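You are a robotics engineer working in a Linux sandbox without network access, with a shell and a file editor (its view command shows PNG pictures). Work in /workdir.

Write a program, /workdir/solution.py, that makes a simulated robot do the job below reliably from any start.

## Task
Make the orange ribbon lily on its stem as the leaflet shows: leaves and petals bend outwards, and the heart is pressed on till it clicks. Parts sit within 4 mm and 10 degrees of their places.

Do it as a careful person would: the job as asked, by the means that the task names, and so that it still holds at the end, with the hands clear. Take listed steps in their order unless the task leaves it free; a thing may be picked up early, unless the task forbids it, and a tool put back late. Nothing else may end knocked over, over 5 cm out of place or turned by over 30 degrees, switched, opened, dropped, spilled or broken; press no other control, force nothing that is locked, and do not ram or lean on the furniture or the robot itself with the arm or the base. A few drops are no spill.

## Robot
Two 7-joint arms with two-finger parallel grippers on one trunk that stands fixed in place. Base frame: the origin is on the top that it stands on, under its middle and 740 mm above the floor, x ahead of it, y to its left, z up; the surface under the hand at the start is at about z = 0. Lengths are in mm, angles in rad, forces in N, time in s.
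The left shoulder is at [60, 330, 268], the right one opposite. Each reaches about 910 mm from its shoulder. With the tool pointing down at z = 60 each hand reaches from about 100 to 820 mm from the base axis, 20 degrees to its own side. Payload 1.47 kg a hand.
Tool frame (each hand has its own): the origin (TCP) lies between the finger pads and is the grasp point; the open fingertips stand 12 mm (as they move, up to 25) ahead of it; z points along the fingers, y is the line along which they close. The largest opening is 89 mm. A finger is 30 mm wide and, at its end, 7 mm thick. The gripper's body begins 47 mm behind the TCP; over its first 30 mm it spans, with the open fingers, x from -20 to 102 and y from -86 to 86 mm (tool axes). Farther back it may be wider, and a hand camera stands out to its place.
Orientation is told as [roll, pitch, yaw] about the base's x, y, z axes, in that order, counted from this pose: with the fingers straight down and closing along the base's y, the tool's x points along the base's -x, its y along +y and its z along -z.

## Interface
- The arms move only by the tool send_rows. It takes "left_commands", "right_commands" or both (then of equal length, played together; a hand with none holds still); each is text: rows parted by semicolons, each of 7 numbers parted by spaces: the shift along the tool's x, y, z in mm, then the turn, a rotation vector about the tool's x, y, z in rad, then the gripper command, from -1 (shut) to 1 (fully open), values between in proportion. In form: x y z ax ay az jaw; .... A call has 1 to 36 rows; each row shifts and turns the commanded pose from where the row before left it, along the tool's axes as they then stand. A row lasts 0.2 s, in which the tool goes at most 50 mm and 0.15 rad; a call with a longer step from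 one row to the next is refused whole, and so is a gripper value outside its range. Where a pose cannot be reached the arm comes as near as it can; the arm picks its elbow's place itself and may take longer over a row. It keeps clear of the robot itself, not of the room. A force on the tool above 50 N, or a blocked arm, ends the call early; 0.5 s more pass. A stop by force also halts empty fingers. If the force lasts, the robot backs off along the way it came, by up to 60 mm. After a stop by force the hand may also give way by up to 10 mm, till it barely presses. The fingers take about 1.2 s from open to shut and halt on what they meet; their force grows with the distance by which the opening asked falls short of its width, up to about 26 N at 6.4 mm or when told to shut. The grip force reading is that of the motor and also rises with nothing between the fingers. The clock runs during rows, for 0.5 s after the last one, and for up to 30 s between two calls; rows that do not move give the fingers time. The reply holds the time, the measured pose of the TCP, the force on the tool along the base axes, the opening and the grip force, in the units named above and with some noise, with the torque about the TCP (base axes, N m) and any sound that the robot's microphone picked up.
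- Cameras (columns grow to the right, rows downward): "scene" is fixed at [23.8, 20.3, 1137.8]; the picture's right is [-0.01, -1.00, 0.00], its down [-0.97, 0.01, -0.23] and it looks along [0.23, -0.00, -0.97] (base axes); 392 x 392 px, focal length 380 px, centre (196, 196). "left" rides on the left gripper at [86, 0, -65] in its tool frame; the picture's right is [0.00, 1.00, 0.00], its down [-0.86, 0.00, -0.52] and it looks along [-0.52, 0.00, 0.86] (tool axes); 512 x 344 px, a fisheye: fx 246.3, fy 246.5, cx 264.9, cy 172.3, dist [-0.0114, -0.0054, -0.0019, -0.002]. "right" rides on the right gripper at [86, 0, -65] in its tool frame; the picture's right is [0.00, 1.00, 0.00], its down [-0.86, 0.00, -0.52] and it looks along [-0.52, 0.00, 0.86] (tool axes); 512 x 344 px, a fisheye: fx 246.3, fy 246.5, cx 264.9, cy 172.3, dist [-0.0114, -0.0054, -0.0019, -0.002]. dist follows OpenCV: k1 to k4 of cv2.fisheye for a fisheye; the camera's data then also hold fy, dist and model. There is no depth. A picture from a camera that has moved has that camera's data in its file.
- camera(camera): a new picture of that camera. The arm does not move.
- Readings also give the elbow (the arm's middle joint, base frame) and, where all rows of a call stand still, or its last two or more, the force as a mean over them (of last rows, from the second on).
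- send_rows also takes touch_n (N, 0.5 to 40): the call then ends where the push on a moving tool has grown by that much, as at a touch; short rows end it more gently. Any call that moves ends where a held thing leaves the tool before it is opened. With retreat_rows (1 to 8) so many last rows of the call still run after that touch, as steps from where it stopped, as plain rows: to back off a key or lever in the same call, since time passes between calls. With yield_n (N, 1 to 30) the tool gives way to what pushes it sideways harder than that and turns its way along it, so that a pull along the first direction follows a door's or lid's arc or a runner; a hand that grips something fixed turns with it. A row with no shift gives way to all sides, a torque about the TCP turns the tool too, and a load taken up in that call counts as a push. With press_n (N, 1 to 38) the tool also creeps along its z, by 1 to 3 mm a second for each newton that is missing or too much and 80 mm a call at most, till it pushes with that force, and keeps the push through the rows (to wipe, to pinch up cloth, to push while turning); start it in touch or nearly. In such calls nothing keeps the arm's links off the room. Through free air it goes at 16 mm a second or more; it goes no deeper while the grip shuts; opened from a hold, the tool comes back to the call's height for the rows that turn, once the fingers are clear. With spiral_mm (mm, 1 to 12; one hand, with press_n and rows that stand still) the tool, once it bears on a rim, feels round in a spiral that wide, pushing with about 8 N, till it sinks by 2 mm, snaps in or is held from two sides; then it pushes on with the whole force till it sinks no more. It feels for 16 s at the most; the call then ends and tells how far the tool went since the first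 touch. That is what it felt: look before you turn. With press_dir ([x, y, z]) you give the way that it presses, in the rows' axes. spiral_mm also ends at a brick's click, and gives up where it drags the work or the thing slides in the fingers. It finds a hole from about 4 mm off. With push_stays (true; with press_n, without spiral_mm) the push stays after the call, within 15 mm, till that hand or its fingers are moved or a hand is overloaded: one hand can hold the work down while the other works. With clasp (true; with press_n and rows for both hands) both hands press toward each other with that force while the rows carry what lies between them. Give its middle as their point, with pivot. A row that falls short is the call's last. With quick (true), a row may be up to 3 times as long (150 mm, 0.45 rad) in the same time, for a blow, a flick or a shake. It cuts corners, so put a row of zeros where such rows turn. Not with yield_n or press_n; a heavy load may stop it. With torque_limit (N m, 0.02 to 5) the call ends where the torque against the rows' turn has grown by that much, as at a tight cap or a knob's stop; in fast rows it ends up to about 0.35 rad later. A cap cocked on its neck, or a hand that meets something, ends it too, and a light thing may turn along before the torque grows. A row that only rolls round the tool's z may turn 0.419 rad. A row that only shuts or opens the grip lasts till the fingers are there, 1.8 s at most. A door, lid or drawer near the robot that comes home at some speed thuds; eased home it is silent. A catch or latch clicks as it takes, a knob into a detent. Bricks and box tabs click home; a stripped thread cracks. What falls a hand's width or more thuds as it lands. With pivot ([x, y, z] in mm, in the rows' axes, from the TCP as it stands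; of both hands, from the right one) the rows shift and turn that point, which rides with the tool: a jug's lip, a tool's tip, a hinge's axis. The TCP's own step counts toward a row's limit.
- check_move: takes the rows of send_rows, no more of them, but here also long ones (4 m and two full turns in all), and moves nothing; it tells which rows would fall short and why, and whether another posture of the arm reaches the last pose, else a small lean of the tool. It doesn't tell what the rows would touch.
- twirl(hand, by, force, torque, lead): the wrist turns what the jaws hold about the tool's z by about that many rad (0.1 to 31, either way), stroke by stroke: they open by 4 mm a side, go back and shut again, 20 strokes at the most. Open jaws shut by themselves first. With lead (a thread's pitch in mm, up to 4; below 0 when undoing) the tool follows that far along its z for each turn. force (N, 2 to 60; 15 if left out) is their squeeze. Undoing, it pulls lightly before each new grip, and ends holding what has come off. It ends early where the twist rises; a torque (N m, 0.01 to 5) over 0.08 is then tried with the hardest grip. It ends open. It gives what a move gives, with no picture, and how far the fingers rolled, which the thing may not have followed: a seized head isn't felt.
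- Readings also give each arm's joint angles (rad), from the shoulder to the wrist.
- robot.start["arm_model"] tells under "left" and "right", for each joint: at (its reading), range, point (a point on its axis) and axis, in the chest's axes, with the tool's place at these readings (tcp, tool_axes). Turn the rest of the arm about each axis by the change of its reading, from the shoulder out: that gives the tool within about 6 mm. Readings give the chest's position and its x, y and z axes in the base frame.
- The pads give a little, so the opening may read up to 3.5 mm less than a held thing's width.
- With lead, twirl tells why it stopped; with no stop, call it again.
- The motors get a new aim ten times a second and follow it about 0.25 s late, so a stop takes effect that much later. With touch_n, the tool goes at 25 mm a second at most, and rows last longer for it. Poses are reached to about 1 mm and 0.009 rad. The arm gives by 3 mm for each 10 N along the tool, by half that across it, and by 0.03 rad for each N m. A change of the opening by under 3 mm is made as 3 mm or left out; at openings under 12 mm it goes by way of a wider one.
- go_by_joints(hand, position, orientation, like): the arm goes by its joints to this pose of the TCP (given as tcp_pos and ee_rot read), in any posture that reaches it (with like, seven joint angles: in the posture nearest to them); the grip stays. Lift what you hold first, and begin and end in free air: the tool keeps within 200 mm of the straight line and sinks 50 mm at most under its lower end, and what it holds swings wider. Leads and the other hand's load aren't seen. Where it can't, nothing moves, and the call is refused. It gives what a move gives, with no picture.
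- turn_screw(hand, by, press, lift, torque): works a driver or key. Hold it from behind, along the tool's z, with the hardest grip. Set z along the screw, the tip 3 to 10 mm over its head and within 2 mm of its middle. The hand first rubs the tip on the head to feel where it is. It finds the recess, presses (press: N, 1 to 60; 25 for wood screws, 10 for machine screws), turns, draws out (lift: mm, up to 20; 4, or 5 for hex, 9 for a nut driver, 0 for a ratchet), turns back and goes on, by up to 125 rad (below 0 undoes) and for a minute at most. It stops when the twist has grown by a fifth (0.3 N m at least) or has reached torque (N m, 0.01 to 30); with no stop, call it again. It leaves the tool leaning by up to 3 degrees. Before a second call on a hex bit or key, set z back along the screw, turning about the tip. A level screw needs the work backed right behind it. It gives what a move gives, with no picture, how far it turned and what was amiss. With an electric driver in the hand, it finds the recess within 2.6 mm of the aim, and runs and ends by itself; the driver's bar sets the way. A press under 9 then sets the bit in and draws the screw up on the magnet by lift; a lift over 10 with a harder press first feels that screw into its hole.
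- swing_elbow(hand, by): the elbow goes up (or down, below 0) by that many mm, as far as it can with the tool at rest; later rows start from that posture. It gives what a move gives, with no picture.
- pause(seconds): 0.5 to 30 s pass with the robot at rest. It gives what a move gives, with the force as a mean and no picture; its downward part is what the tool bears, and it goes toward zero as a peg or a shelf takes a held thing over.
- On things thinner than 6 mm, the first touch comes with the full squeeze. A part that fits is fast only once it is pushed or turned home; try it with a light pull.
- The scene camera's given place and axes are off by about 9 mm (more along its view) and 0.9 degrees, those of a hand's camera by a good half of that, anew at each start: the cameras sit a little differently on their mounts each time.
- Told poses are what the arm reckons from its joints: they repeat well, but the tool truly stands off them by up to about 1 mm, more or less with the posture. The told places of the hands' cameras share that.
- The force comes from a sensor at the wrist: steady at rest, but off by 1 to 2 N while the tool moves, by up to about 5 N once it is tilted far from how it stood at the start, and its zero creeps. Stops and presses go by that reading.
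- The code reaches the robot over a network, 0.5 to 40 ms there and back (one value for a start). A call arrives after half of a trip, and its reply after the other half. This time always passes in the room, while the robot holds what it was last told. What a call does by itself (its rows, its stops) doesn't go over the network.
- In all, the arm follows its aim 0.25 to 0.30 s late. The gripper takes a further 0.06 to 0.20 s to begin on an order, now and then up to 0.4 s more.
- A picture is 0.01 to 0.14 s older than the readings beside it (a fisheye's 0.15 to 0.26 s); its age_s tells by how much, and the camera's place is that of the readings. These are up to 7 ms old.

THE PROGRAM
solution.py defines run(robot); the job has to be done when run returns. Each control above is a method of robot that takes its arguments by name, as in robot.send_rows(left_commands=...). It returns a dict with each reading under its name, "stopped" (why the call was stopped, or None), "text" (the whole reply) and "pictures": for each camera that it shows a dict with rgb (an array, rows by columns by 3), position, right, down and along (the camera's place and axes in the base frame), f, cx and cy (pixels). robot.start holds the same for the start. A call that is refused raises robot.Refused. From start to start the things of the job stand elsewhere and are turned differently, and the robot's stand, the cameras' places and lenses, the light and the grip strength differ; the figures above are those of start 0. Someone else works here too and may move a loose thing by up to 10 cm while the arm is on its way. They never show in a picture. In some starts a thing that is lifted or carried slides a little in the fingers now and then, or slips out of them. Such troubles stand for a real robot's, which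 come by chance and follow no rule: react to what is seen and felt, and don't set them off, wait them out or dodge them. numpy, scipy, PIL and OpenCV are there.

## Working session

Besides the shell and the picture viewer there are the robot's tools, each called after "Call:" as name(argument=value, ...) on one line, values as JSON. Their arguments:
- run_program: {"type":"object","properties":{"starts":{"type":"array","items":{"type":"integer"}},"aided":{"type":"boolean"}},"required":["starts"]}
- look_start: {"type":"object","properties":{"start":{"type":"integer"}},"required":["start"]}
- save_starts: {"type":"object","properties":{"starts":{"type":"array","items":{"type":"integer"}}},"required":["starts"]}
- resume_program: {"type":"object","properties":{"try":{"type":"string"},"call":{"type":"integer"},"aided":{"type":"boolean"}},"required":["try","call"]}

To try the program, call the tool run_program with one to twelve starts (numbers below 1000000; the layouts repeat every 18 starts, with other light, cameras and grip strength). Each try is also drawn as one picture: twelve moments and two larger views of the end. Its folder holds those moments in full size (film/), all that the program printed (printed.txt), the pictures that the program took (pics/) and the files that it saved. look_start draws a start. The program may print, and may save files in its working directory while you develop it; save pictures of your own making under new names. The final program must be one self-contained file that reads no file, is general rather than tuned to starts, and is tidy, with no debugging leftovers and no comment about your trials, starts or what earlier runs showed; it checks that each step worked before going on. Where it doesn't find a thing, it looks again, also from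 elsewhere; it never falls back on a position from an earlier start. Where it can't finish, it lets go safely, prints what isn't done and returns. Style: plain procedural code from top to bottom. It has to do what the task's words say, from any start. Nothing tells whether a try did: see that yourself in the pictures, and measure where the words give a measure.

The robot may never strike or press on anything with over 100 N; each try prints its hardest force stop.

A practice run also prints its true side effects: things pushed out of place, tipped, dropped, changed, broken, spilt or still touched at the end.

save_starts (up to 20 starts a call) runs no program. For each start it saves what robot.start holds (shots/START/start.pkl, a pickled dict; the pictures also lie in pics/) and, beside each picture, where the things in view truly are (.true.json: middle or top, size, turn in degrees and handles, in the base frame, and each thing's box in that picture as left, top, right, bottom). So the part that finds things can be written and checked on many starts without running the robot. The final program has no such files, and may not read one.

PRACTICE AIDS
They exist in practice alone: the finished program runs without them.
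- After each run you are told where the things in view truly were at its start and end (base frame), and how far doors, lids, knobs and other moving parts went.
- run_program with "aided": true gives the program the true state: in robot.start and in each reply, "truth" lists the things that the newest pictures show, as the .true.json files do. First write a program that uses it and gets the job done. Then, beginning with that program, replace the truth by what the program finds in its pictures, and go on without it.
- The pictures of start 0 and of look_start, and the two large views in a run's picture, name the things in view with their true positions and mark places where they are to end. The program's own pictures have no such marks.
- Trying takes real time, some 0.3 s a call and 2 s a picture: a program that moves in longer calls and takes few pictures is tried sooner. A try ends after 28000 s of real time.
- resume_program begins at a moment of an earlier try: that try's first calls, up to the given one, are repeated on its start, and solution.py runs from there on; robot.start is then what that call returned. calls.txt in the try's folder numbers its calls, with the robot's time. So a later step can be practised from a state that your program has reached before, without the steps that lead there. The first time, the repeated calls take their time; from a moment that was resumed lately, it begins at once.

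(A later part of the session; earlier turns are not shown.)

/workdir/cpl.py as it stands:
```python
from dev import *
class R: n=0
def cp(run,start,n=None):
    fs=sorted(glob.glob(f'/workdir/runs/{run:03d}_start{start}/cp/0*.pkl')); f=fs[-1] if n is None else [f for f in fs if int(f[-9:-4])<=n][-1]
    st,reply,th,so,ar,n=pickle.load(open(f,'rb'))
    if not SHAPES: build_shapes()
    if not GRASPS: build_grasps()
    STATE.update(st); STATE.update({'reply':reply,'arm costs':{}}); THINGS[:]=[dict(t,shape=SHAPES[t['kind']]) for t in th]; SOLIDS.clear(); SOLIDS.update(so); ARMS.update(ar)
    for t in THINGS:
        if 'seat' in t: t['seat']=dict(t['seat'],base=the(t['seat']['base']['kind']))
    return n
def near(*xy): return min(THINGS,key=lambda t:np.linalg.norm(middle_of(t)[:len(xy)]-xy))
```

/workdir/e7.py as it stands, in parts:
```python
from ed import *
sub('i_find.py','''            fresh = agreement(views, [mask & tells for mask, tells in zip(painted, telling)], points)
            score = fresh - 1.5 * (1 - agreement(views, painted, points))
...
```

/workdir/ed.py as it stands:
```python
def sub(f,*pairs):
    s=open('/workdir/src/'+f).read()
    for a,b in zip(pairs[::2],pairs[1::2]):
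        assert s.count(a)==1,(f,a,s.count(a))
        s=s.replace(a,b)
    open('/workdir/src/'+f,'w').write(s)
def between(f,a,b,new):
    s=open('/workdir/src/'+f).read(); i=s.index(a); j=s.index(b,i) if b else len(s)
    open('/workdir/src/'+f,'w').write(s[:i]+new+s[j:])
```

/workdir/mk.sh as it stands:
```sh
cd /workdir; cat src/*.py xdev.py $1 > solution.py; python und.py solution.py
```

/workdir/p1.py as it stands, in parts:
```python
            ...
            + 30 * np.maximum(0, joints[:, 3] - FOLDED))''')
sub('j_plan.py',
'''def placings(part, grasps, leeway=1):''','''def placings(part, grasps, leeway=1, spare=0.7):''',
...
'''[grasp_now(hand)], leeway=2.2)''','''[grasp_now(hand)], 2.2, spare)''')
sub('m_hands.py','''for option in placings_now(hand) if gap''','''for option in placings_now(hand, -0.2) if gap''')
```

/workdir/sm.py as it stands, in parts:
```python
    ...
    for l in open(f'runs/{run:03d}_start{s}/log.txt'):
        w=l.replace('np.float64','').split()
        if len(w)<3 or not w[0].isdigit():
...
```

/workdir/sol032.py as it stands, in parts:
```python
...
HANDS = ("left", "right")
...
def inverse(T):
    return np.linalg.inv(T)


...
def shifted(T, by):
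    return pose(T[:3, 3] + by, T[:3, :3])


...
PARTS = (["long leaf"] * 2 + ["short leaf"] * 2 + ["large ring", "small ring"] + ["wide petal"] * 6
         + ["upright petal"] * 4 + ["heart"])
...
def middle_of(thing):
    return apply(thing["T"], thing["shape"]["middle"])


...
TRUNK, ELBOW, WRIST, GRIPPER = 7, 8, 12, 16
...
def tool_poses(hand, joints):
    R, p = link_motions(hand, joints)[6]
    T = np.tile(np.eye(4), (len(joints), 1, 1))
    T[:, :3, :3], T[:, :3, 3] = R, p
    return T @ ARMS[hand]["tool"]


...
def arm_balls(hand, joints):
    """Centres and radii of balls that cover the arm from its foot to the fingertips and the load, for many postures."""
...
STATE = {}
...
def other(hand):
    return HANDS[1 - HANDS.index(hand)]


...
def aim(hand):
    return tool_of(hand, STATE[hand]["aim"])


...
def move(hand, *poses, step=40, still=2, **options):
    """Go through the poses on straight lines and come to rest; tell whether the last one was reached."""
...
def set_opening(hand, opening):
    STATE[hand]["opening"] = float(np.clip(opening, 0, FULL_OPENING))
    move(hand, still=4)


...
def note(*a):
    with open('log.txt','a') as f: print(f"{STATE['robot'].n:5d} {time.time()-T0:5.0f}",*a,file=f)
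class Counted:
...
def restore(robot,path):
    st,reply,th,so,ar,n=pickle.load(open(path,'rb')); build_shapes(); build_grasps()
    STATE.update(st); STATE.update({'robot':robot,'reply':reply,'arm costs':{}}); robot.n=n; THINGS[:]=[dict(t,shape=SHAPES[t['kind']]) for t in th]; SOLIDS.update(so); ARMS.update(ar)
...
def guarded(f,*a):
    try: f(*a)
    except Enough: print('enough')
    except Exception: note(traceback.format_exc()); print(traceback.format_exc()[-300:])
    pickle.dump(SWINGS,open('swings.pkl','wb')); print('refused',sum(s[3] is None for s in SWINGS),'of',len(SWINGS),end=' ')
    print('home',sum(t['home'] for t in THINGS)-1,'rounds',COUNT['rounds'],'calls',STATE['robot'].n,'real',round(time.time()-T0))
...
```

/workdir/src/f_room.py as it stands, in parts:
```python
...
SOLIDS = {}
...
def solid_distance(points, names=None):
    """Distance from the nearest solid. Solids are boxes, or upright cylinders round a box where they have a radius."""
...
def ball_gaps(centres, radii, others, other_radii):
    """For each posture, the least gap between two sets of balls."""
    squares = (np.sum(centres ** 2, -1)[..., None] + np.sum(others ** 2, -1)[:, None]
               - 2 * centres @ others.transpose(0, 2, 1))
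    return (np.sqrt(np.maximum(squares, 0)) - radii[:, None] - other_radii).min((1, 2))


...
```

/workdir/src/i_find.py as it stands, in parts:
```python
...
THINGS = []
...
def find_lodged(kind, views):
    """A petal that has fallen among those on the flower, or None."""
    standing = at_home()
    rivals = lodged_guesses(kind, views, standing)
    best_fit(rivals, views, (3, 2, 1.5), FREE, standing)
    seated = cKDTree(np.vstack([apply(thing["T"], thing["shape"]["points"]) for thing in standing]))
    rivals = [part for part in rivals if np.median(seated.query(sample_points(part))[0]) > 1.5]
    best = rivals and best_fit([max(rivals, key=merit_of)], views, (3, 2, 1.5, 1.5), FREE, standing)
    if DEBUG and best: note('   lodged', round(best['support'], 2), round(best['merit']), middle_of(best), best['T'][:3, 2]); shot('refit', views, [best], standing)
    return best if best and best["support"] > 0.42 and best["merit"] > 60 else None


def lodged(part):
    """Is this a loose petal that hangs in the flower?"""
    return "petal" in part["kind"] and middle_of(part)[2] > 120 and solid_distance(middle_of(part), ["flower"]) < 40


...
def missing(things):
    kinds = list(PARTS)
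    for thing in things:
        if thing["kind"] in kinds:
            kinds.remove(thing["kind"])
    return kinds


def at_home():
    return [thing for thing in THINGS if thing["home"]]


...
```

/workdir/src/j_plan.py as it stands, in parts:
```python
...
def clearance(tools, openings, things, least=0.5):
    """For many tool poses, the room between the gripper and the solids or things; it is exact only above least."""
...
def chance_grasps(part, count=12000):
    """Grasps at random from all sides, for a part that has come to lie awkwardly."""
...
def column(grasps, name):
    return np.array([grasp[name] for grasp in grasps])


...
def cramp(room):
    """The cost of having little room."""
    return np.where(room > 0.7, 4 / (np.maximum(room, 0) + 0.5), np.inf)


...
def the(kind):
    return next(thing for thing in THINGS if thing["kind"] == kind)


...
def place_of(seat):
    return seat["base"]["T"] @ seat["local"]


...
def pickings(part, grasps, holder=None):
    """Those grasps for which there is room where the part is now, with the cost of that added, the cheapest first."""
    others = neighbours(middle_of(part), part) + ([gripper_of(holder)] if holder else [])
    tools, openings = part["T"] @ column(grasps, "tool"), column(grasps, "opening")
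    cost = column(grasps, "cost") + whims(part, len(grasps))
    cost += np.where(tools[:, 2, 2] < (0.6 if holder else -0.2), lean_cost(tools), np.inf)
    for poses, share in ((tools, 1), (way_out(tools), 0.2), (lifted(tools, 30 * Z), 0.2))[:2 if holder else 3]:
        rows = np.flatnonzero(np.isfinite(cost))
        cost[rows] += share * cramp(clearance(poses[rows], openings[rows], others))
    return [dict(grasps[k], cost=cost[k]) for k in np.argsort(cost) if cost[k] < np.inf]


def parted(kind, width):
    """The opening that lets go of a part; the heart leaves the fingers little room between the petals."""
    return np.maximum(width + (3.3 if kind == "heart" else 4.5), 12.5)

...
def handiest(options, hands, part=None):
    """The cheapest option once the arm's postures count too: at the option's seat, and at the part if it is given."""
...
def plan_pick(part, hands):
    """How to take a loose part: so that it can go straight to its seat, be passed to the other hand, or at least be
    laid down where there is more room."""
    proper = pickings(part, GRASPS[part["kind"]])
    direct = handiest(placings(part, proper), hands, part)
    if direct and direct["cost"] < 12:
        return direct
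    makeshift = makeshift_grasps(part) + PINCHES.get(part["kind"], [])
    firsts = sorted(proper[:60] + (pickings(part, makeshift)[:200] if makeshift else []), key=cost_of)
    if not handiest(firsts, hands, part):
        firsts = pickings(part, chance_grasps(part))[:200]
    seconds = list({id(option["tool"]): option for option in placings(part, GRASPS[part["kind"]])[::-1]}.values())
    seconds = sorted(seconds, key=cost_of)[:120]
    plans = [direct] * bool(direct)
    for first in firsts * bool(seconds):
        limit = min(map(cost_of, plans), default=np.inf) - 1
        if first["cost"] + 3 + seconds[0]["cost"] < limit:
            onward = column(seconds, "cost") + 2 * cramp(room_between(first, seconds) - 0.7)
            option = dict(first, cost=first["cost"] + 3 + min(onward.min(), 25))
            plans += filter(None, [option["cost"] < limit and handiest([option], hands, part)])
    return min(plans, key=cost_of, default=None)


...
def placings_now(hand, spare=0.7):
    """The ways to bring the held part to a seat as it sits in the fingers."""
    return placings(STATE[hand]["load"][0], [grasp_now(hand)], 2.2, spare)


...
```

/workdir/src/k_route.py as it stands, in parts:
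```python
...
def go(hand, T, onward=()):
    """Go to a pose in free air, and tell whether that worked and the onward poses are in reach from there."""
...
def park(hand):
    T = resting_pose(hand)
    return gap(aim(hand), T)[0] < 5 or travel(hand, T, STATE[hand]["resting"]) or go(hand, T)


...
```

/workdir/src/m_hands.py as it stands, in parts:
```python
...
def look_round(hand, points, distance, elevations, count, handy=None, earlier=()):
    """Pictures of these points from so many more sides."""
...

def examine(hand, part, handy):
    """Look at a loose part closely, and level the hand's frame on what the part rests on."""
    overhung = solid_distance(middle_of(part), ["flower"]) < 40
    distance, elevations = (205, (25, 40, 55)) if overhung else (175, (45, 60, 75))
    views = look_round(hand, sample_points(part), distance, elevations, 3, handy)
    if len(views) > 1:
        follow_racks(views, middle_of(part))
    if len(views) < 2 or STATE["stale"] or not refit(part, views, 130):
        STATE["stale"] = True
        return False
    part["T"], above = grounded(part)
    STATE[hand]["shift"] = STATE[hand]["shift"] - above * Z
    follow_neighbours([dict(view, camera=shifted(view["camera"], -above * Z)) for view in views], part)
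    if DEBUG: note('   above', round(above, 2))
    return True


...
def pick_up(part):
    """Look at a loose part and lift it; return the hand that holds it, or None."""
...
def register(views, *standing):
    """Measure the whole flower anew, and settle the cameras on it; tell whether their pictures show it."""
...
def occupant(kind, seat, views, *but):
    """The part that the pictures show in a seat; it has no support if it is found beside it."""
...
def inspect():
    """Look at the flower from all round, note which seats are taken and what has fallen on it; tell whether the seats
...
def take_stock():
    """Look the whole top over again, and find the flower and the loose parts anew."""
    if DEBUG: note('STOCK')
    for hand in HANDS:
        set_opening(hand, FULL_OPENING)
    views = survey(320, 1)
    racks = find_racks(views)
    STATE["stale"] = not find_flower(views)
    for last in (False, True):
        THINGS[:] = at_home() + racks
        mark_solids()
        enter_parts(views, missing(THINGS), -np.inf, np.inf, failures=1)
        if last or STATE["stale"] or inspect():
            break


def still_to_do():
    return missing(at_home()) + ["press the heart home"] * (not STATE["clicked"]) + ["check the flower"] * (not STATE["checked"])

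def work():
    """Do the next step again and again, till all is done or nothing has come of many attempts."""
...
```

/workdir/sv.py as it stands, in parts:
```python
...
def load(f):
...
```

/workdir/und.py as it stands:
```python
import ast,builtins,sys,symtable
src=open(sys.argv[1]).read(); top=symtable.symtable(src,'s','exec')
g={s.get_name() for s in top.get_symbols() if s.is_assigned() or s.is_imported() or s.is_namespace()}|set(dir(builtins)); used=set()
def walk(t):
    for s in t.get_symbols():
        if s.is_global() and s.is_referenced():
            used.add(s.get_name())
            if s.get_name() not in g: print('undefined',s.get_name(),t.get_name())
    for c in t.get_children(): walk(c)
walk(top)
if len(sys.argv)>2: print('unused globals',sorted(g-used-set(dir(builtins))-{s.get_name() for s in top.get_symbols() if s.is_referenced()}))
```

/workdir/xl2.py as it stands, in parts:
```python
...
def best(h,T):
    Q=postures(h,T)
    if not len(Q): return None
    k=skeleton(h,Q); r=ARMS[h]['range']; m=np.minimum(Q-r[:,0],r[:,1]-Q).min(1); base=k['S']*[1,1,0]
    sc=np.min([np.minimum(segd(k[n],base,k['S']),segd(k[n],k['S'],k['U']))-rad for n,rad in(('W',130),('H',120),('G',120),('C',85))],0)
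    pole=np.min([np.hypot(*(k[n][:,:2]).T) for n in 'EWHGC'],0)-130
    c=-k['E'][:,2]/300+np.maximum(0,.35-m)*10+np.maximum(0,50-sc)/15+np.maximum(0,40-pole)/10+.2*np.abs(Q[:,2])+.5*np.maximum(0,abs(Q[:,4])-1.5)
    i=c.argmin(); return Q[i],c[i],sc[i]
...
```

```bash
cd /workdir && python - <<'E'
from ed import *
sub('i_find.py','''    return best if best and best["support"] > 0.42 and best["merit"] > 60 else None


def lodged(part):
    """Is this a loose petal that hangs in the flower?"""
    return "petal" in part["kind"] and middle_of(part)[2] > 120 and solid_distance(middle_of(part), ["flower"]) < 40
''','''    return dict(best, fallen=True) if best and best["support"] > 0.45 and best["merit"] > 18 * len(views) else None


def lodged(part):
    """Is this a petal that has fallen into the flower and is still there?"""
    return "fallen" in part and middle_of(part)[2] > 120
''')
sub('j_plan.py','''        cost[rows] += share * cramp(clearance(poses[rows], openings[rows], others))
    return [dict(grasps[k], cost=cost[k]) for k in np.argsort(cost) if cost[k] < np.inf]
''','''        cost[rows] += share * cramp(clearance(poses[rows], openings[rows], others))
    if lodged(part):
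        # The fingers must not shut on a seated petal along with it.
        rows = np.flatnonzero(np.isfinite(cost))
        cost[rows] += cramp(clearance(tools[rows], 2 * np.ceil(column(grasps, "width")[rows] / 2), others))
    return [dict(grasps[k], cost=cost[k]) for k in np.argsort(cost) if cost[k] < np.inf]
''',
'''    if not handiest(firsts, hands, part):
        firsts = pickings(part, chance_grasps(part))[:200]
''','''    if lodged(part) or not handiest(firsts, hands, part):
        firsts = sorted(firsts + pickings(part, chance_grasps(part))[:200], key=cost_of)
''')
sub('m_hands.py','''def examine(hand, part, handy):
    """Look at a loose part closely, and level the hand's frame on what the part rests on."""
''','''def search_flower(kind, hands):
    """Look closely into the flower's head, from the sides and from above, for a petal that has fallen there."""
    head, views = the("pot")["T"][:3, 3] + np.outer((150, 185, 210), Z), []
    for hand in hands:
        park(other(hand))
        views = look_round(hand, head, 175, (35, 45), 5 - len(hands), earlier=views)
        views = look_round(hand, head, 175, (62, 75), 3 - len(hands), earlier=views)
    views = [dict(view, slack=1.0) for view in views]
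    if len(views) < 3 or not register(views):
        return None
    for petal in [thing for thing in at_home() if "petal" in thing["kind"]]:
        found = occupant(petal["kind"], petal["seat"], views, petal)
        petal["T"] = found["T"] if found["support"] > 0.5 else petal["T"]
    return find_lodged(kind, views)


def examine(hand, part, handy):
    """Look at a loose part closely, and level the hand's frame on what the part rests on."""
    if lodged(part):
        found = search_flower(part["kind"], [hand])
        part["T"], STATE["stale"] = (found or part)["T"], not found
        return bool(found)
''',
'''        if last or STATE["stale"] or inspect():
            break
''','''        if last or STATE["stale"] or inspect():
            break
    for kind in missing(at_home())[:1]:
        if "petal" in kind and kind in missing(THINGS) and not STATE["stale"]:
            THINGS.extend(filter(None, [search_flower(kind, HANDS)]))
''')
E
cat > x15.py <<'E'
LIMIT.update(fail=7,time=1500,parts=1)
SEED=int(time.time()); G=np.random.default_rng(SEED)
def dropper():
    gone=[min(at_home(),key=lambda t:np.linalg.norm(middle_of(t)-p)) for p in ((378,74,163),(413,2,163),(347,30,96))]
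    THINGS[:]=[t for t in THINGS if not any(t is g for g in gone)]
    for g in gone: PARTS.remove(g['kind'])
    part=next(t for t in THINGS if t['kind']=='upright petal' and not t['home'])
    hand=pick_up(part); seat=handiest(placings_now(hand),[hand])['seat']; park(other(hand))
    tool=place_of(seat)@inverse(STATE[hand]['load'][1]); hover=shifted(tool,seat['hover'])
    go(hand,shifted(hover,60*Z),(hover,tool))
    if STATE[hand]['load']:
        move(hand,shifted(aim(hand),(the('pot')['T'][:3,3]-part['T'][:3,3]+G.normal(0,9,3))*(1,1,0)),step=15)
        note('   TESTDROP',part['kind'],middle_of(part)); set_opening(hand,60); set_opening(hand,0); move(hand,still=6)
    THINGS[:]=[t for t in THINGS if t is not part]
    THINGS.extend(filter(None,[search_flower('upright petal',HANDS)]))
    work()
def run(robot):
    r=Counted(robot); restore(r,'/workdir/runs/032_start57/cp/01368.pkl'); guarded(dropper)
E
sh mk.sh x15.py
```

```text
(no output)
```

Call:
resume_program(try="032_start57", call=1368)

```text
start 57: the program ran to its end; ended at 2346 s after 95 calls; force stops 0; side effects: none; picture: runs/037_start57/film.png
truly, at the start (base frame, mm): flower pot middle [376.0, 28.0, 86.0], turned -93.0 degrees; long satin leaf middle [280.0, -390.0, 2.0], turned 19.0 degrees; long satin leaf middle [427.0, -171.0, 41.0], turned 0.0 degrees; short satin leaf middle [417.0, -229.0, 25.0], turned 0.0 degrees; short satin leaf middle [487.0, -16.0, 3.0], turned 97.0 degrees; large petal ring middle [424.0, 488.0, 14.0], turned 133.0 degrees; wide satin petal middle [262.0, 464.0, 8.0], turned -88.0 degrees; wide satin petal middle [307.0, 367.0, 29.0], turned -8.0 degrees; wide satin petal middle [278.0, 175.0, 1.0], turned 8.0 degrees; wide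 satin petal middle [462.0, 380.0, 8.0], turned 162.0 degrees; wide satin petal middle [408.0, 266.0, 9.0], turned 170.0 degrees; wide satin petal middle [232.0, 5.0, 1.0], turned 152.0 degrees; small petal ring middle [285.0, 271.0, 21.0], turned 166.0 degrees; upright satin petal middle [191.0, -268.0, 8.0], turned -22.0 degrees; upright satin petal middle [323.0, -171.0, 38.0], turned 0.0 degrees; upright satin petal middle [323.0, -229.0, 38.0], turned 0.0 degrees
truly, at the end (base frame, mm): flower pot middle [376.0, 28.0, 86.0], turned -93.0 degrees; long satin leaf middle [378.0, 80.0, 80.0], turned 87.0 degrees; long satin leaf middle [373.0, -24.0, 80.0], turned -93.0 degrees; short satin leaf middle [335.0, -5.0, 55.0], turned 178.0 degrees; short satin leaf middle [405.0, 27.0, 96.0], turned -3.0 degrees; large petal ring middle [376.0, 28.0, 142.0], turned 91.0 degrees; wide satin petal middle [337.0, 5.0, 163.0], turned -149.0 degrees; wide satin petal middle [415.0, 51.0, 163.0], turned 31.0 degrees; wide satin petal middle [442.0, 173.0, 3.0], turned -157.0 degrees; wide satin petal middle [336.0, 51.0, 163.0], turned 151.0 degrees; wide satin petal middle [376.0, -17.0, 163.0], turned -89.0 degrees; wide satin petal middle [489.0, -11.0, 17.0], turned 165.0 degrees; small petal ring middle [376.0, 28.0, 155.0], turned -89.0 degrees; upright satin petal middle [392.0, 45.0, 185.0], turned 46.0 degrees; upright satin petal middle [360.0, 12.0, 185.0], turned -134.0 degrees; upright satin petal middle [391.0, 11.0, 185.0], turned -44.0 degrees
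enough
refused 0 of 30 home 13 rounds 1 calls 1463 real 135
```

```bash
cd /workdir; d=$(ls -d runs/0* | tail -1); echo $d; grep -v "occupant\|REFUSED" $d/log.txt | sed 's/np.float64//g;s/array//g' | cut -c1-170 | tail -n +9 | head -70
```

```text
runs/037_start57
 1402    44    SLIPPED OUT upright petal [379.98  17.79 267.95]
 1440    89    register 8 0.54 [ 0.21 -0.13  0.13] 2.0
 1440    99    lodged 0.83 531 [390.41  11.93 184.3 ] [ 0.01 -0.07  1.  ]
 1440    99 PART upright petal [390.41  11.93 184.3 ]  0
 1463   127    register 6 0.64 [-0.15 -0.14  0.2 ] 0.9
 1463   135    lodged 0.79 347 [389.94  11.62 184.58] [ 0.02 -0.07  1.  ]
```

```bash
cd /workdir && sed -i 's/+G.normal(0,9,3))/+apply(spin(Z,G.uniform(0,360)),G.uniform(6,22)*X))/' x15.py && sh mk.sh x15.py
```

```text
(no output)
```

Call:
resume_program(try="032_start57", call=1368)

```text
start 57: the program ran to its end; ended at 2670 s after 282 calls; force stops 0; side effects: none; picture: runs/038_start57/film.png
truly, at the start (base frame, mm): flower pot middle [376.0, 28.0, 86.0], turned -93.0 degrees; long satin leaf middle [280.0, -390.0, 2.0], turned 19.0 degrees; long satin leaf middle [427.0, -171.0, 41.0], turned 0.0 degrees; short satin leaf middle [417.0, -229.0, 25.0], turned 0.0 degrees; short satin leaf middle [487.0, -16.0, 3.0], turned 97.0 degrees; large petal ring middle [424.0, 488.0, 14.0], turned 133.0 degrees; wide satin petal middle [262.0, 464.0, 8.0], turned -88.0 degrees; wide satin petal middle [307.0, 367.0, 29.0], turned -8.0 degrees; wide satin petal middle [278.0, 175.0, 1.0], turned 8.0 degrees; wide satin petal middle [462.0, 380.0, 8.0], turned 162.0 degrees; wide satin petal middle [408.0, 266.0, 9.0], turned 170.0 degrees; wide satin petal middle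 [232.0, 5.0, 1.0], turned 152.0 degrees; small petal ring middle [285.0, 271.0, 21.0], turned 166.0 degrees; upright satin petal middle [191.0, -268.0, 8.0], turned -22.0 degrees; upright satin petal middle [323.0, -171.0, 38.0], turned 0.0 degrees; upright satin petal middle [323.0, -229.0, 38.0], turned 0.0 degrees
truly, at the end (base frame, mm): flower pot middle [376.0, 28.0, 86.0], turned -93.0 degrees; long satin leaf middle [378.0, 80.0, 80.0], turned 87.0 degrees; long satin leaf middle [373.0, -24.0, 80.0], turned -93.0 degrees; short satin leaf middle [335.0, -5.0, 55.0], turned 178.0 degrees; large petal ring middle [376.0, 28.0, 142.0], turned 90.0 degrees; wide satin petal middle [336.0, 5.0, 163.0], turned -150.0 degrees; wide satin petal middle [415.0, 51.0, 163.0], turned 30.0 degrees; wide satin petal middle [442.0, 173.0, 3.0], turned -157.0 degrees; wide satin petal middle [336.0, 51.0, 163.0], turned 150.0 degrees; wide satin petal middle [376.0, -17.0, 163.0], turned -90.0 degrees; wide satin petal middle [489.0, -11.0, 17.0], turned 165.0 degrees; small petal ring middle [376.0, 28.0, 155.0], turned -90.0 degrees; upright satin petal middle [392.0, 45.0, 185.0], turned 45.0 degrees; upright satin petal middle [360.0, 12.0, 185.0], turned -135.0 degrees; upright satin petal middle [392.0, 12.0, 185.0], turned -45.0 degrees; upright satin petal middle [359.0, 44.0, 185.0], turned 135.0 degrees
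enough
refused 0 of 85 home 13 rounds 2 calls 1650 real 369
```

Call:
resume_program(try="032_start57", call=1368)

```text
start 57: the program ran to its end; ended at 3510 s after 693 calls; force stops 9, the hardest at 82 N; side effects: none; picture: runs/039_start57/film.png
truly, at the start (base frame, mm): flower pot middle [376.0, 28.0, 86.0], turned -93.0 degrees; long satin leaf middle [280.0, -390.0, 2.0], turned 19.0 degrees; long satin leaf middle [427.0, -171.0, 41.0], turned 0.0 degrees; short satin leaf middle [417.0, -229.0, 25.0], turned 0.0 degrees; short satin leaf middle [487.0, -16.0, 3.0], turned 97.0 degrees; large petal ring middle [424.0, 488.0, 14.0], turned 133.0 degrees; wide satin petal middle [262.0, 464.0, 8.0], turned -88.0 degrees; wide satin petal middle [307.0, 367.0, 29.0], turned -8.0 degrees; wide satin petal middle [278.0, 175.0, 1.0], turned 8.0 degrees; wide satin petal middle [462.0, 380.0, 8.0], turned 162.0 degrees; wide satin petal middle [408.0, 266.0, 9.0], turned 170.0 degrees; wide satin petal middle [232.0, 5.0, 1.0], turned 152.0 degrees; small petal ring middle [285.0, 271.0, 21.0], turned 166.0 degrees; upright satin petal middle [191.0, -268.0, 8.0], turned -22.0 degrees; upright satin petal middle [323.0, -171.0, 38.0], turned 0.0 degrees; upright satin petal middle [323.0, -229.0, 38.0], turned 0.0 degrees
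truly, at the end (base frame, mm): flower pot middle [283.0, -30.0, 92.0], turned -61.0 degrees; long satin leaf middle [257.0, 14.0, 80.0], turned 119.0 degrees; long satin leaf middle [308.0, -76.0, 94.0], turned -61.0 degrees; short satin leaf middle [266.0, -49.0, 64.0], turned -165.0 degrees; short satin leaf middle [308.0, -14.0, 101.0], turned 28.0 degrees; large petal ring middle [283.0, -22.0, 148.0], turned 119.0 degrees; wide satin petal middle [259.0, -57.0, 175.0], turned -121.0 degrees; wide satin petal middle [305.0, 21.0, 164.0], turned 59.0 degrees; wide satin petal middle [442.0, 173.0, 3.0], turned -157.0 degrees; wide satin petal middle [238.0, -18.0, 169.0], turned 180.0 degrees; wide satin petal middle [305.0, -58.0, 175.0], turned -61.0 degrees; wide satin petal middle [489.0, -11.0, 17.0], turned 165.0 degrees; small petal ring middle [283.0, -20.0, 161.0], turned -62.0 degrees; upright satin petal middle [288.0, 7.0, 188.0], turned 72.0 degrees; upright satin petal middle [275.0, -37.0, 194.0], turned -107.0 degrees; upright satin petal middle [172.0, 113.0, 2.0], turned 47.0 degrees
enough
refused 11 of 301 home 12 rounds 7 calls 2050 real 1291
```

```bash
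cd /workdir; cat > l2.sh <<'E'
for d in $(ls -d runs/0* | tail -$1); do echo == $d; grep -v "occupant\|REFUSED\|register\|heap\|feel\|released\|before rel\|   rack\|above\|neighbour" $d/log.txt | sed 's/np.float64//g;s/array//g;s/  */ /g' | cut -c1-130 | awk '/SLIPPED/{f=1} f' | head -${2:-45}; done
E
sh l2.sh 2
```

```text
== runs/038_start57
 1402 43 SLIPPED OUT upright petal [384.47 32.73 267.72]
 1440 99 lodged 0.39 56 [343.37 7.53 185.83] [-0.85 -0.49 -0.2 ]
 1440 99 STOCK
 1550 227 PART upright petal [441.73 -21.55 24.48] 1
 1562 244 refit upright petal 0.87 [1.19 0.28] [442.03 -21.82 23.34]
 1562 247 plan ('right', False, (12.0), (7.4), ([ 0., 0., -1.]))
 1569 255 still there upright petal 0.89 [129. 140.] [ 0.09 -0.53 0.73]
 1574 258 at grasp [-0.16 -0.45 0.42] [0.07 0.03 0.17] 14.9 15.0
 1575 260 gripped [0.1 0.04 0.15] 7.3 7.4 25.6
 1578 262 holding right 7.3 False False
 1594 296 refit upright petal 0.8 [2.41 2.74] [208.61 140.66 237.66]
 1594 297 plan ('left', True, (8.3), (21.2), ([-0.26, -0.44, -0.86]))
 1596 302 take over 7.3 ((8.3), (21.2), ([-0.26, -0.44, -0.86]))
 1598 304 still there upright petal 0.92 [143. 151.] [0.25 0.01 0.45]
 1603 308 at grasp [-0.26 -0.17 0.37] [-0.06 -0.18 -0.07] 28.4 29.0
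 1604 310 gripped [ 0.49 -0.13 -0.1 ] 21.6 21.2 26.1
 1606 312 holding left 21.6 True 3.0
 1615 322 still there flower 0.69 [ 748. 1082.] [ 0.61 -0.81 -0.07]
 1626 340 held 0.82 [-0.35 0.08 0.05] 0.6
 1626 340 measure 3 0.82 0.68 part [ 0.02 0.01 -0.01] 0.1 seat [ 0.24 0.34 -0.03] 1.6
== runs/039_start57
 1402 43 SLIPPED OUT upright petal [381.74 5.55 267.97]
 1440 95 lodged 0.72 407 [378.28 -3.1 169.56] [-0.43 -0.45 0.78]
 1440 95 PART upright petal [378.28 -3.1 169.56] 0
 1465 148 lodged 0.61 239 [378.17 -3.12 170.02] [-0.44 -0.46 0.77]
 1465 159 plan ('left', False, (21.5), (46.6), ([-0.51, -0.04, -0.86]))
 1470 170 still there upright petal 0.56 [ 77.1 131.7] [ 1.14 -0.45 -1.04]
 1475 173 at grasp [ 0.36 -0.17 0.24] [-0.02 -0.05 -0.07] 52.9 53.0
 1476 178 gripped [ 1.51 -1.2 1.71] 43.2 46.6 21.4
 1477 182 lifting 6 [2.58 0.65 5.6 ]
 1478 184 lifting 12 [-0.5 0.6 1.04]
 1479 186 holding left 3.2 False False
 1495 217 refit upright petal 0.89 [36.71 74.15] [209.93 -82.54 122.7 ]
 1495 218 plan None
 1495 218 take over 3.2 None
 1495 218 holding left 3.2 True None
 1509 239 refit upright petal 0.9 [0.39 0.52] [210.26 -82.72 122.52]
 1509 239 plan None
 1509 239 take over 3.2 None
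 1509 239 holding left 3.2 True None
 1529 282 refit upright petal 0.77 [1.25 1.5 ] [197.3 -83.75 271.83]
 1529 282 plan None
 1529 282 take over 3.2 None
 1529 282 holding left 3.2 True None
 1535 295 laid down [158.76 183.96 13.77]
 1537 297 PART upright petal [158.76 183.96 13.77] 4
 1552 328 refit upright petal 0.65 [ 12.06 114.43] [155.37 189.83 3.38]
 1552 331 plan ('left', False, (15.6), (8.0), ([-0.16, 0.07, -0.98]))
 1553 338 STOPPED go_by_joints stopped (left hand): the force on the tool passed its limit at 60 N (the readings are from after th
 1555 348 STOPPED go_by_joints stopped (left hand): the force on the tool passed its limit at 50 N (the readings are from after th
 1563 362 still there upright petal 0.86 [200. 227.] [-1.42 0.45 -1.46]
 1568 365 at grasp [ 0.1 -0.07 -0.29] [0.23 0.08 0.11] 15.1 15.0
 1569 366 gripped [-0.97 1.4 3. ] 4.3 8.0 23.9
 1572 369 holding left 4.1 False False
 1578 401 no path left [ 0.93 -0.18 0.14 2.66 -0.4 0.13 -0.26] [ 0.6 -0.31 0.64 2.67 0.8 0.44 0.24] (([40.39, 38.04]), ([137.17, 1
 1579 418 STOPPED go_by_joints stopped (left hand): the force on the tool passed its limit at 50 N (the readings are from after th
 1580 428 no path left [ 0.96 -0.18 0.12 2.64 -0.41 0.16 -0.26] [ 1.24 -0.26 -0.03 2.71 0.42 0.33 0.51] (([44.14, 38.04]), ([142.6
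 1581 441 STOPPED go_by_joints stopped (left hand): the force on the tool passed its limit at 50 N (the readings are from after th
 1582 454 no path left [ 0.93 -0.18 0.16 2.61 -0.42 0.19 -0.25] [ 2.26 -0.57 -1.18 2.67 -0.82 0.44 1.41] (([57.15, 38.03]), ([150.
 1582 454 no way left <genexpr> [200. -60. 150.] [ 0. -0.41 -0.91]
 1583 482 STOPPED go_by_joints stopped (left hand): the force on the tool passed its limit at 50 N (the readings are from after th
 1584 494 no path left [ 0.9 -0.18 0.19 2.61 -0.39 0.18 -0.28] [ 0.99 -0.28 0.24 2.71 1.19 0.34 -0.45] (([56.02, 46.45]), ([151.44
 1588 534 STOPPED go_by_joints stopped (left hand): the force on the tool passed its limit at 50 N (the readings are from after th
 1589 541 no path left [ 0.19 -0.63 0.9 2.66 0.87 0.45 -0.66] [ 0.08 -0.57 1.07 2.68 1.49 0.75 -0.58] (([21.76, 46.45]), ([136.6 ,
 1594 569 no path left [ 0.61 -0.05 0.23 2.45 -1.71 -0.4 2.05] [ 0.72 0.03 0.09 2.43 -2.07 -0.52 2.44] (([55.98, 46.44]), ([174.41
 1594 569 no way left <genexpr> [200. -60. 150.] [-0.07 -0.57 -0.82]
```

```bash
cd /workdir; cat > q20.py <<'E'
from cpl import *
S=pickle.load(open('runs/039_start57/swings.pkl','rb'))
cp(39,57,1537)
print('pot',the('pot')['T'][:3,3])
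n=0
for k,s in enumerate(S):
    if s[3] is None: continue
    T=tool_poses(s[0],np.array(s[1:4]))
    miss=np.linalg.norm(T[1,:3,3]-T[2,:3,3])
    if miss>8 and n<9:
        n+=1; h=s[0]; STATE['reply'][other(h)+'_joint angles']=list(s[4])
        c,r=arm_balls(h,s[3][None]); c2,r2=arm_balls(other(h),s[4][None])
        off=np.abs(np.linspace(s[1],s[2],40)-s[3]).max(1).min()
        print(k,h,s[1],s[2],s[3],'off line',round(off,2)); print('     tcp',T[0,:3,3].round(),T[1,:3,3].round(),T[2,:3,3].round(),T[2,:3,2],'other',ball_gaps(c,r,c2,r2).round(),{m:int((solid_distance(c[0,TRUNK:],[m])-r[TRUNK:]).min()) for m in SOLIDS if (solid_distance(c[0,TRUNK:],[m])-r[TRUNK:]).min()<30})
E
OMP_NUM_THREADS=1 python q20.py; grep -n "STOPPED" runs/039_start57/log.txt | cut -c1-110; ls runs/039_start57/film
```

```text
pot [375.22  28.17  -0.69]
62 left [ 1.24 -0.35  0.04  2.79 -0.13  1.08 -1.41] [ 1.95 -0.19 -1.15  2.71 -2.24 -0.01 -1.25] [ 1.81 -0.25 -0.96  2.75 -1.97  0.19 -1.37] off line 0.1
     tcp [146. 135.  95.] [229.  17.  79.] [254.   4.  95.] [ 0.37 -0.43 -0.82] other [265.] {'flower': 11}
64 left [ 1.23 -0.34  0.05  2.79 -0.13  1.07 -1.42] [ 1.9   0.03 -1.06  2.66 -2.17 -0.17 -1.32] [ 1.57 -0.14 -0.61  2.73 -1.37  0.26 -1.48] off line 0.12
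     tcp [147. 134.  93.] [208.  28.  51.] [261.  -5.  88.] [ 0.4  -0.26 -0.88] other [248.] {'flower': 14}
75 left [ 0.94 -0.18  0.12  2.65 -0.45  0.14 -0.21] [ 0.6  -0.31  0.64  2.67  0.8   0.44  0.24] [ 0.57 -0.34  0.66  2.64  0.7   0.47  0.33] off line 0.1
     tcp [269. -79. 167.] [200. -60. 150.] [204. -64. 163.] [ 0.03 -0.38 -0.92] other [185.] {}
77 left [ 0.93 -0.18  0.14  2.66 -0.4   0.13 -0.26] [ 1.24 -0.26 -0.03  2.71  0.42  0.33  0.51] [ 1.16 -0.27  0.04  2.67  0.35  0.39  0.57] off line 0.07
     tcp [270. -79. 166.] [200. -60. 150.] [204. -65. 161.] [ 0.02 -0.39 -0.92] other [184.] {}
79 left [ 0.96 -0.18  0.12  2.64 -0.41  0.16 -0.26] [ 2.26 -0.57 -1.18  2.67 -0.82  0.44  1.41] [ 2.15 -0.44 -0.98  2.49 -0.46  0.65  0.92] off line 0.27
     tcp [270. -82. 169.] [200. -60. 150.] [226. -73. 192.] [ 0.04 -0.29 -0.95] other [179.] {}
80 left [ 2.15 -0.44 -0.98  2.49 -0.46  0.65  0.92] [ 0.96 -0.18  0.12  2.64 -0.41  0.16 -0.26] [ 0.93 -0.18  0.16  2.61 -0.42  0.19 -0.25] off line 0.04
     tcp [226. -73. 192.] [270. -82. 169.] [271. -90. 180.] [ 0.33 -0.41 -0.85] other [143.] {}
81 left [ 0.93 -0.18  0.16  2.61 -0.42  0.19 -0.25] [ 0.99 -0.28  0.24  2.71  1.19  0.34 -0.45] [ 0.9  -0.28  0.31  2.68  0.88  0.34 -0.26] off line 0.14
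     tcp [271. -90. 180.] [200. -60. 150.] [215. -66. 162.] [-0.   -0.5  -0.86] other [194.] {}
83 left [ 0.9  -0.18  0.19  2.61 -0.39  0.18 -0.28] [ 0.33 -0.45  0.8   2.65  0.87  0.56 -0.45] [ 0.26 -0.51  0.85  2.59  0.76  0.63 -0.36] off line 0.09
     tcp [272. -91. 179.] [237. -44. 172.] [243. -50. 196.] [ 0.13 -0.36 -0.92] other [210.] {'flower': 28}
86 left [ 0.2  -0.63  0.9   2.66  0.87  0.43 -0.67] [ 0.08 -0.57  1.07  2.68  1.49  0.75 -0.58] [ 0.16 -0.61  0.96  2.65  1.16  0.59 -0.61] off line 0.02
     tcp [291. -35. 223.] [200. -60. 150.] [250. -50. 194.] [ 0.16 -0.49 -0.86] other [217.] {'flower': 17}
53: 1553   338    STOPPED go_by_joints stopped (left hand): the force on the tool passed its limit at 60 N (th
54: 1555   348    STOPPED go_by_joints stopped (left hand): the force on the tool passed its limit at 50 N (th
62: 1579   418    STOPPED go_by_joints stopped (left hand): the force on the tool passed its limit at 50 N (th
64: 1581   441    STOPPED go_by_joints stopped (left hand): the force on the tool passed its limit at 50 N (th
67: 1583   482    STOPPED go_by_joints stopped (left hand): the force on the tool passed its limit at 50 N (th
69: 1588   534    STOPPED go_by_joints stopped (left hand): the force on the tool passed its limit at 50 N (th
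77: 1598   594    STOPPED go_by_joints stopped (left hand): the force on the tool passed its limit at 64 N (th
78: 1600   604    STOPPED go_by_joints stopped (left hand): the force on the tool passed its limit at 82 N (th
80: 1603   616    STOPPED go_by_joints stopped (left hand): the force on the tool passed its limit at 69 N (th
148: 1938  1161    STOPPED send_rows stopped in row 5 (left hand): the force on the tool changed by as much as
00_2172s.png
01_2289s.png
02_2410s.png
03_2539s.png
04_2673s.png
05_2816s.png
06_2816s.png
07_2966s.png
08_3123s.png
09_3288s.png
10_3462s.png
11_3510s.png
```

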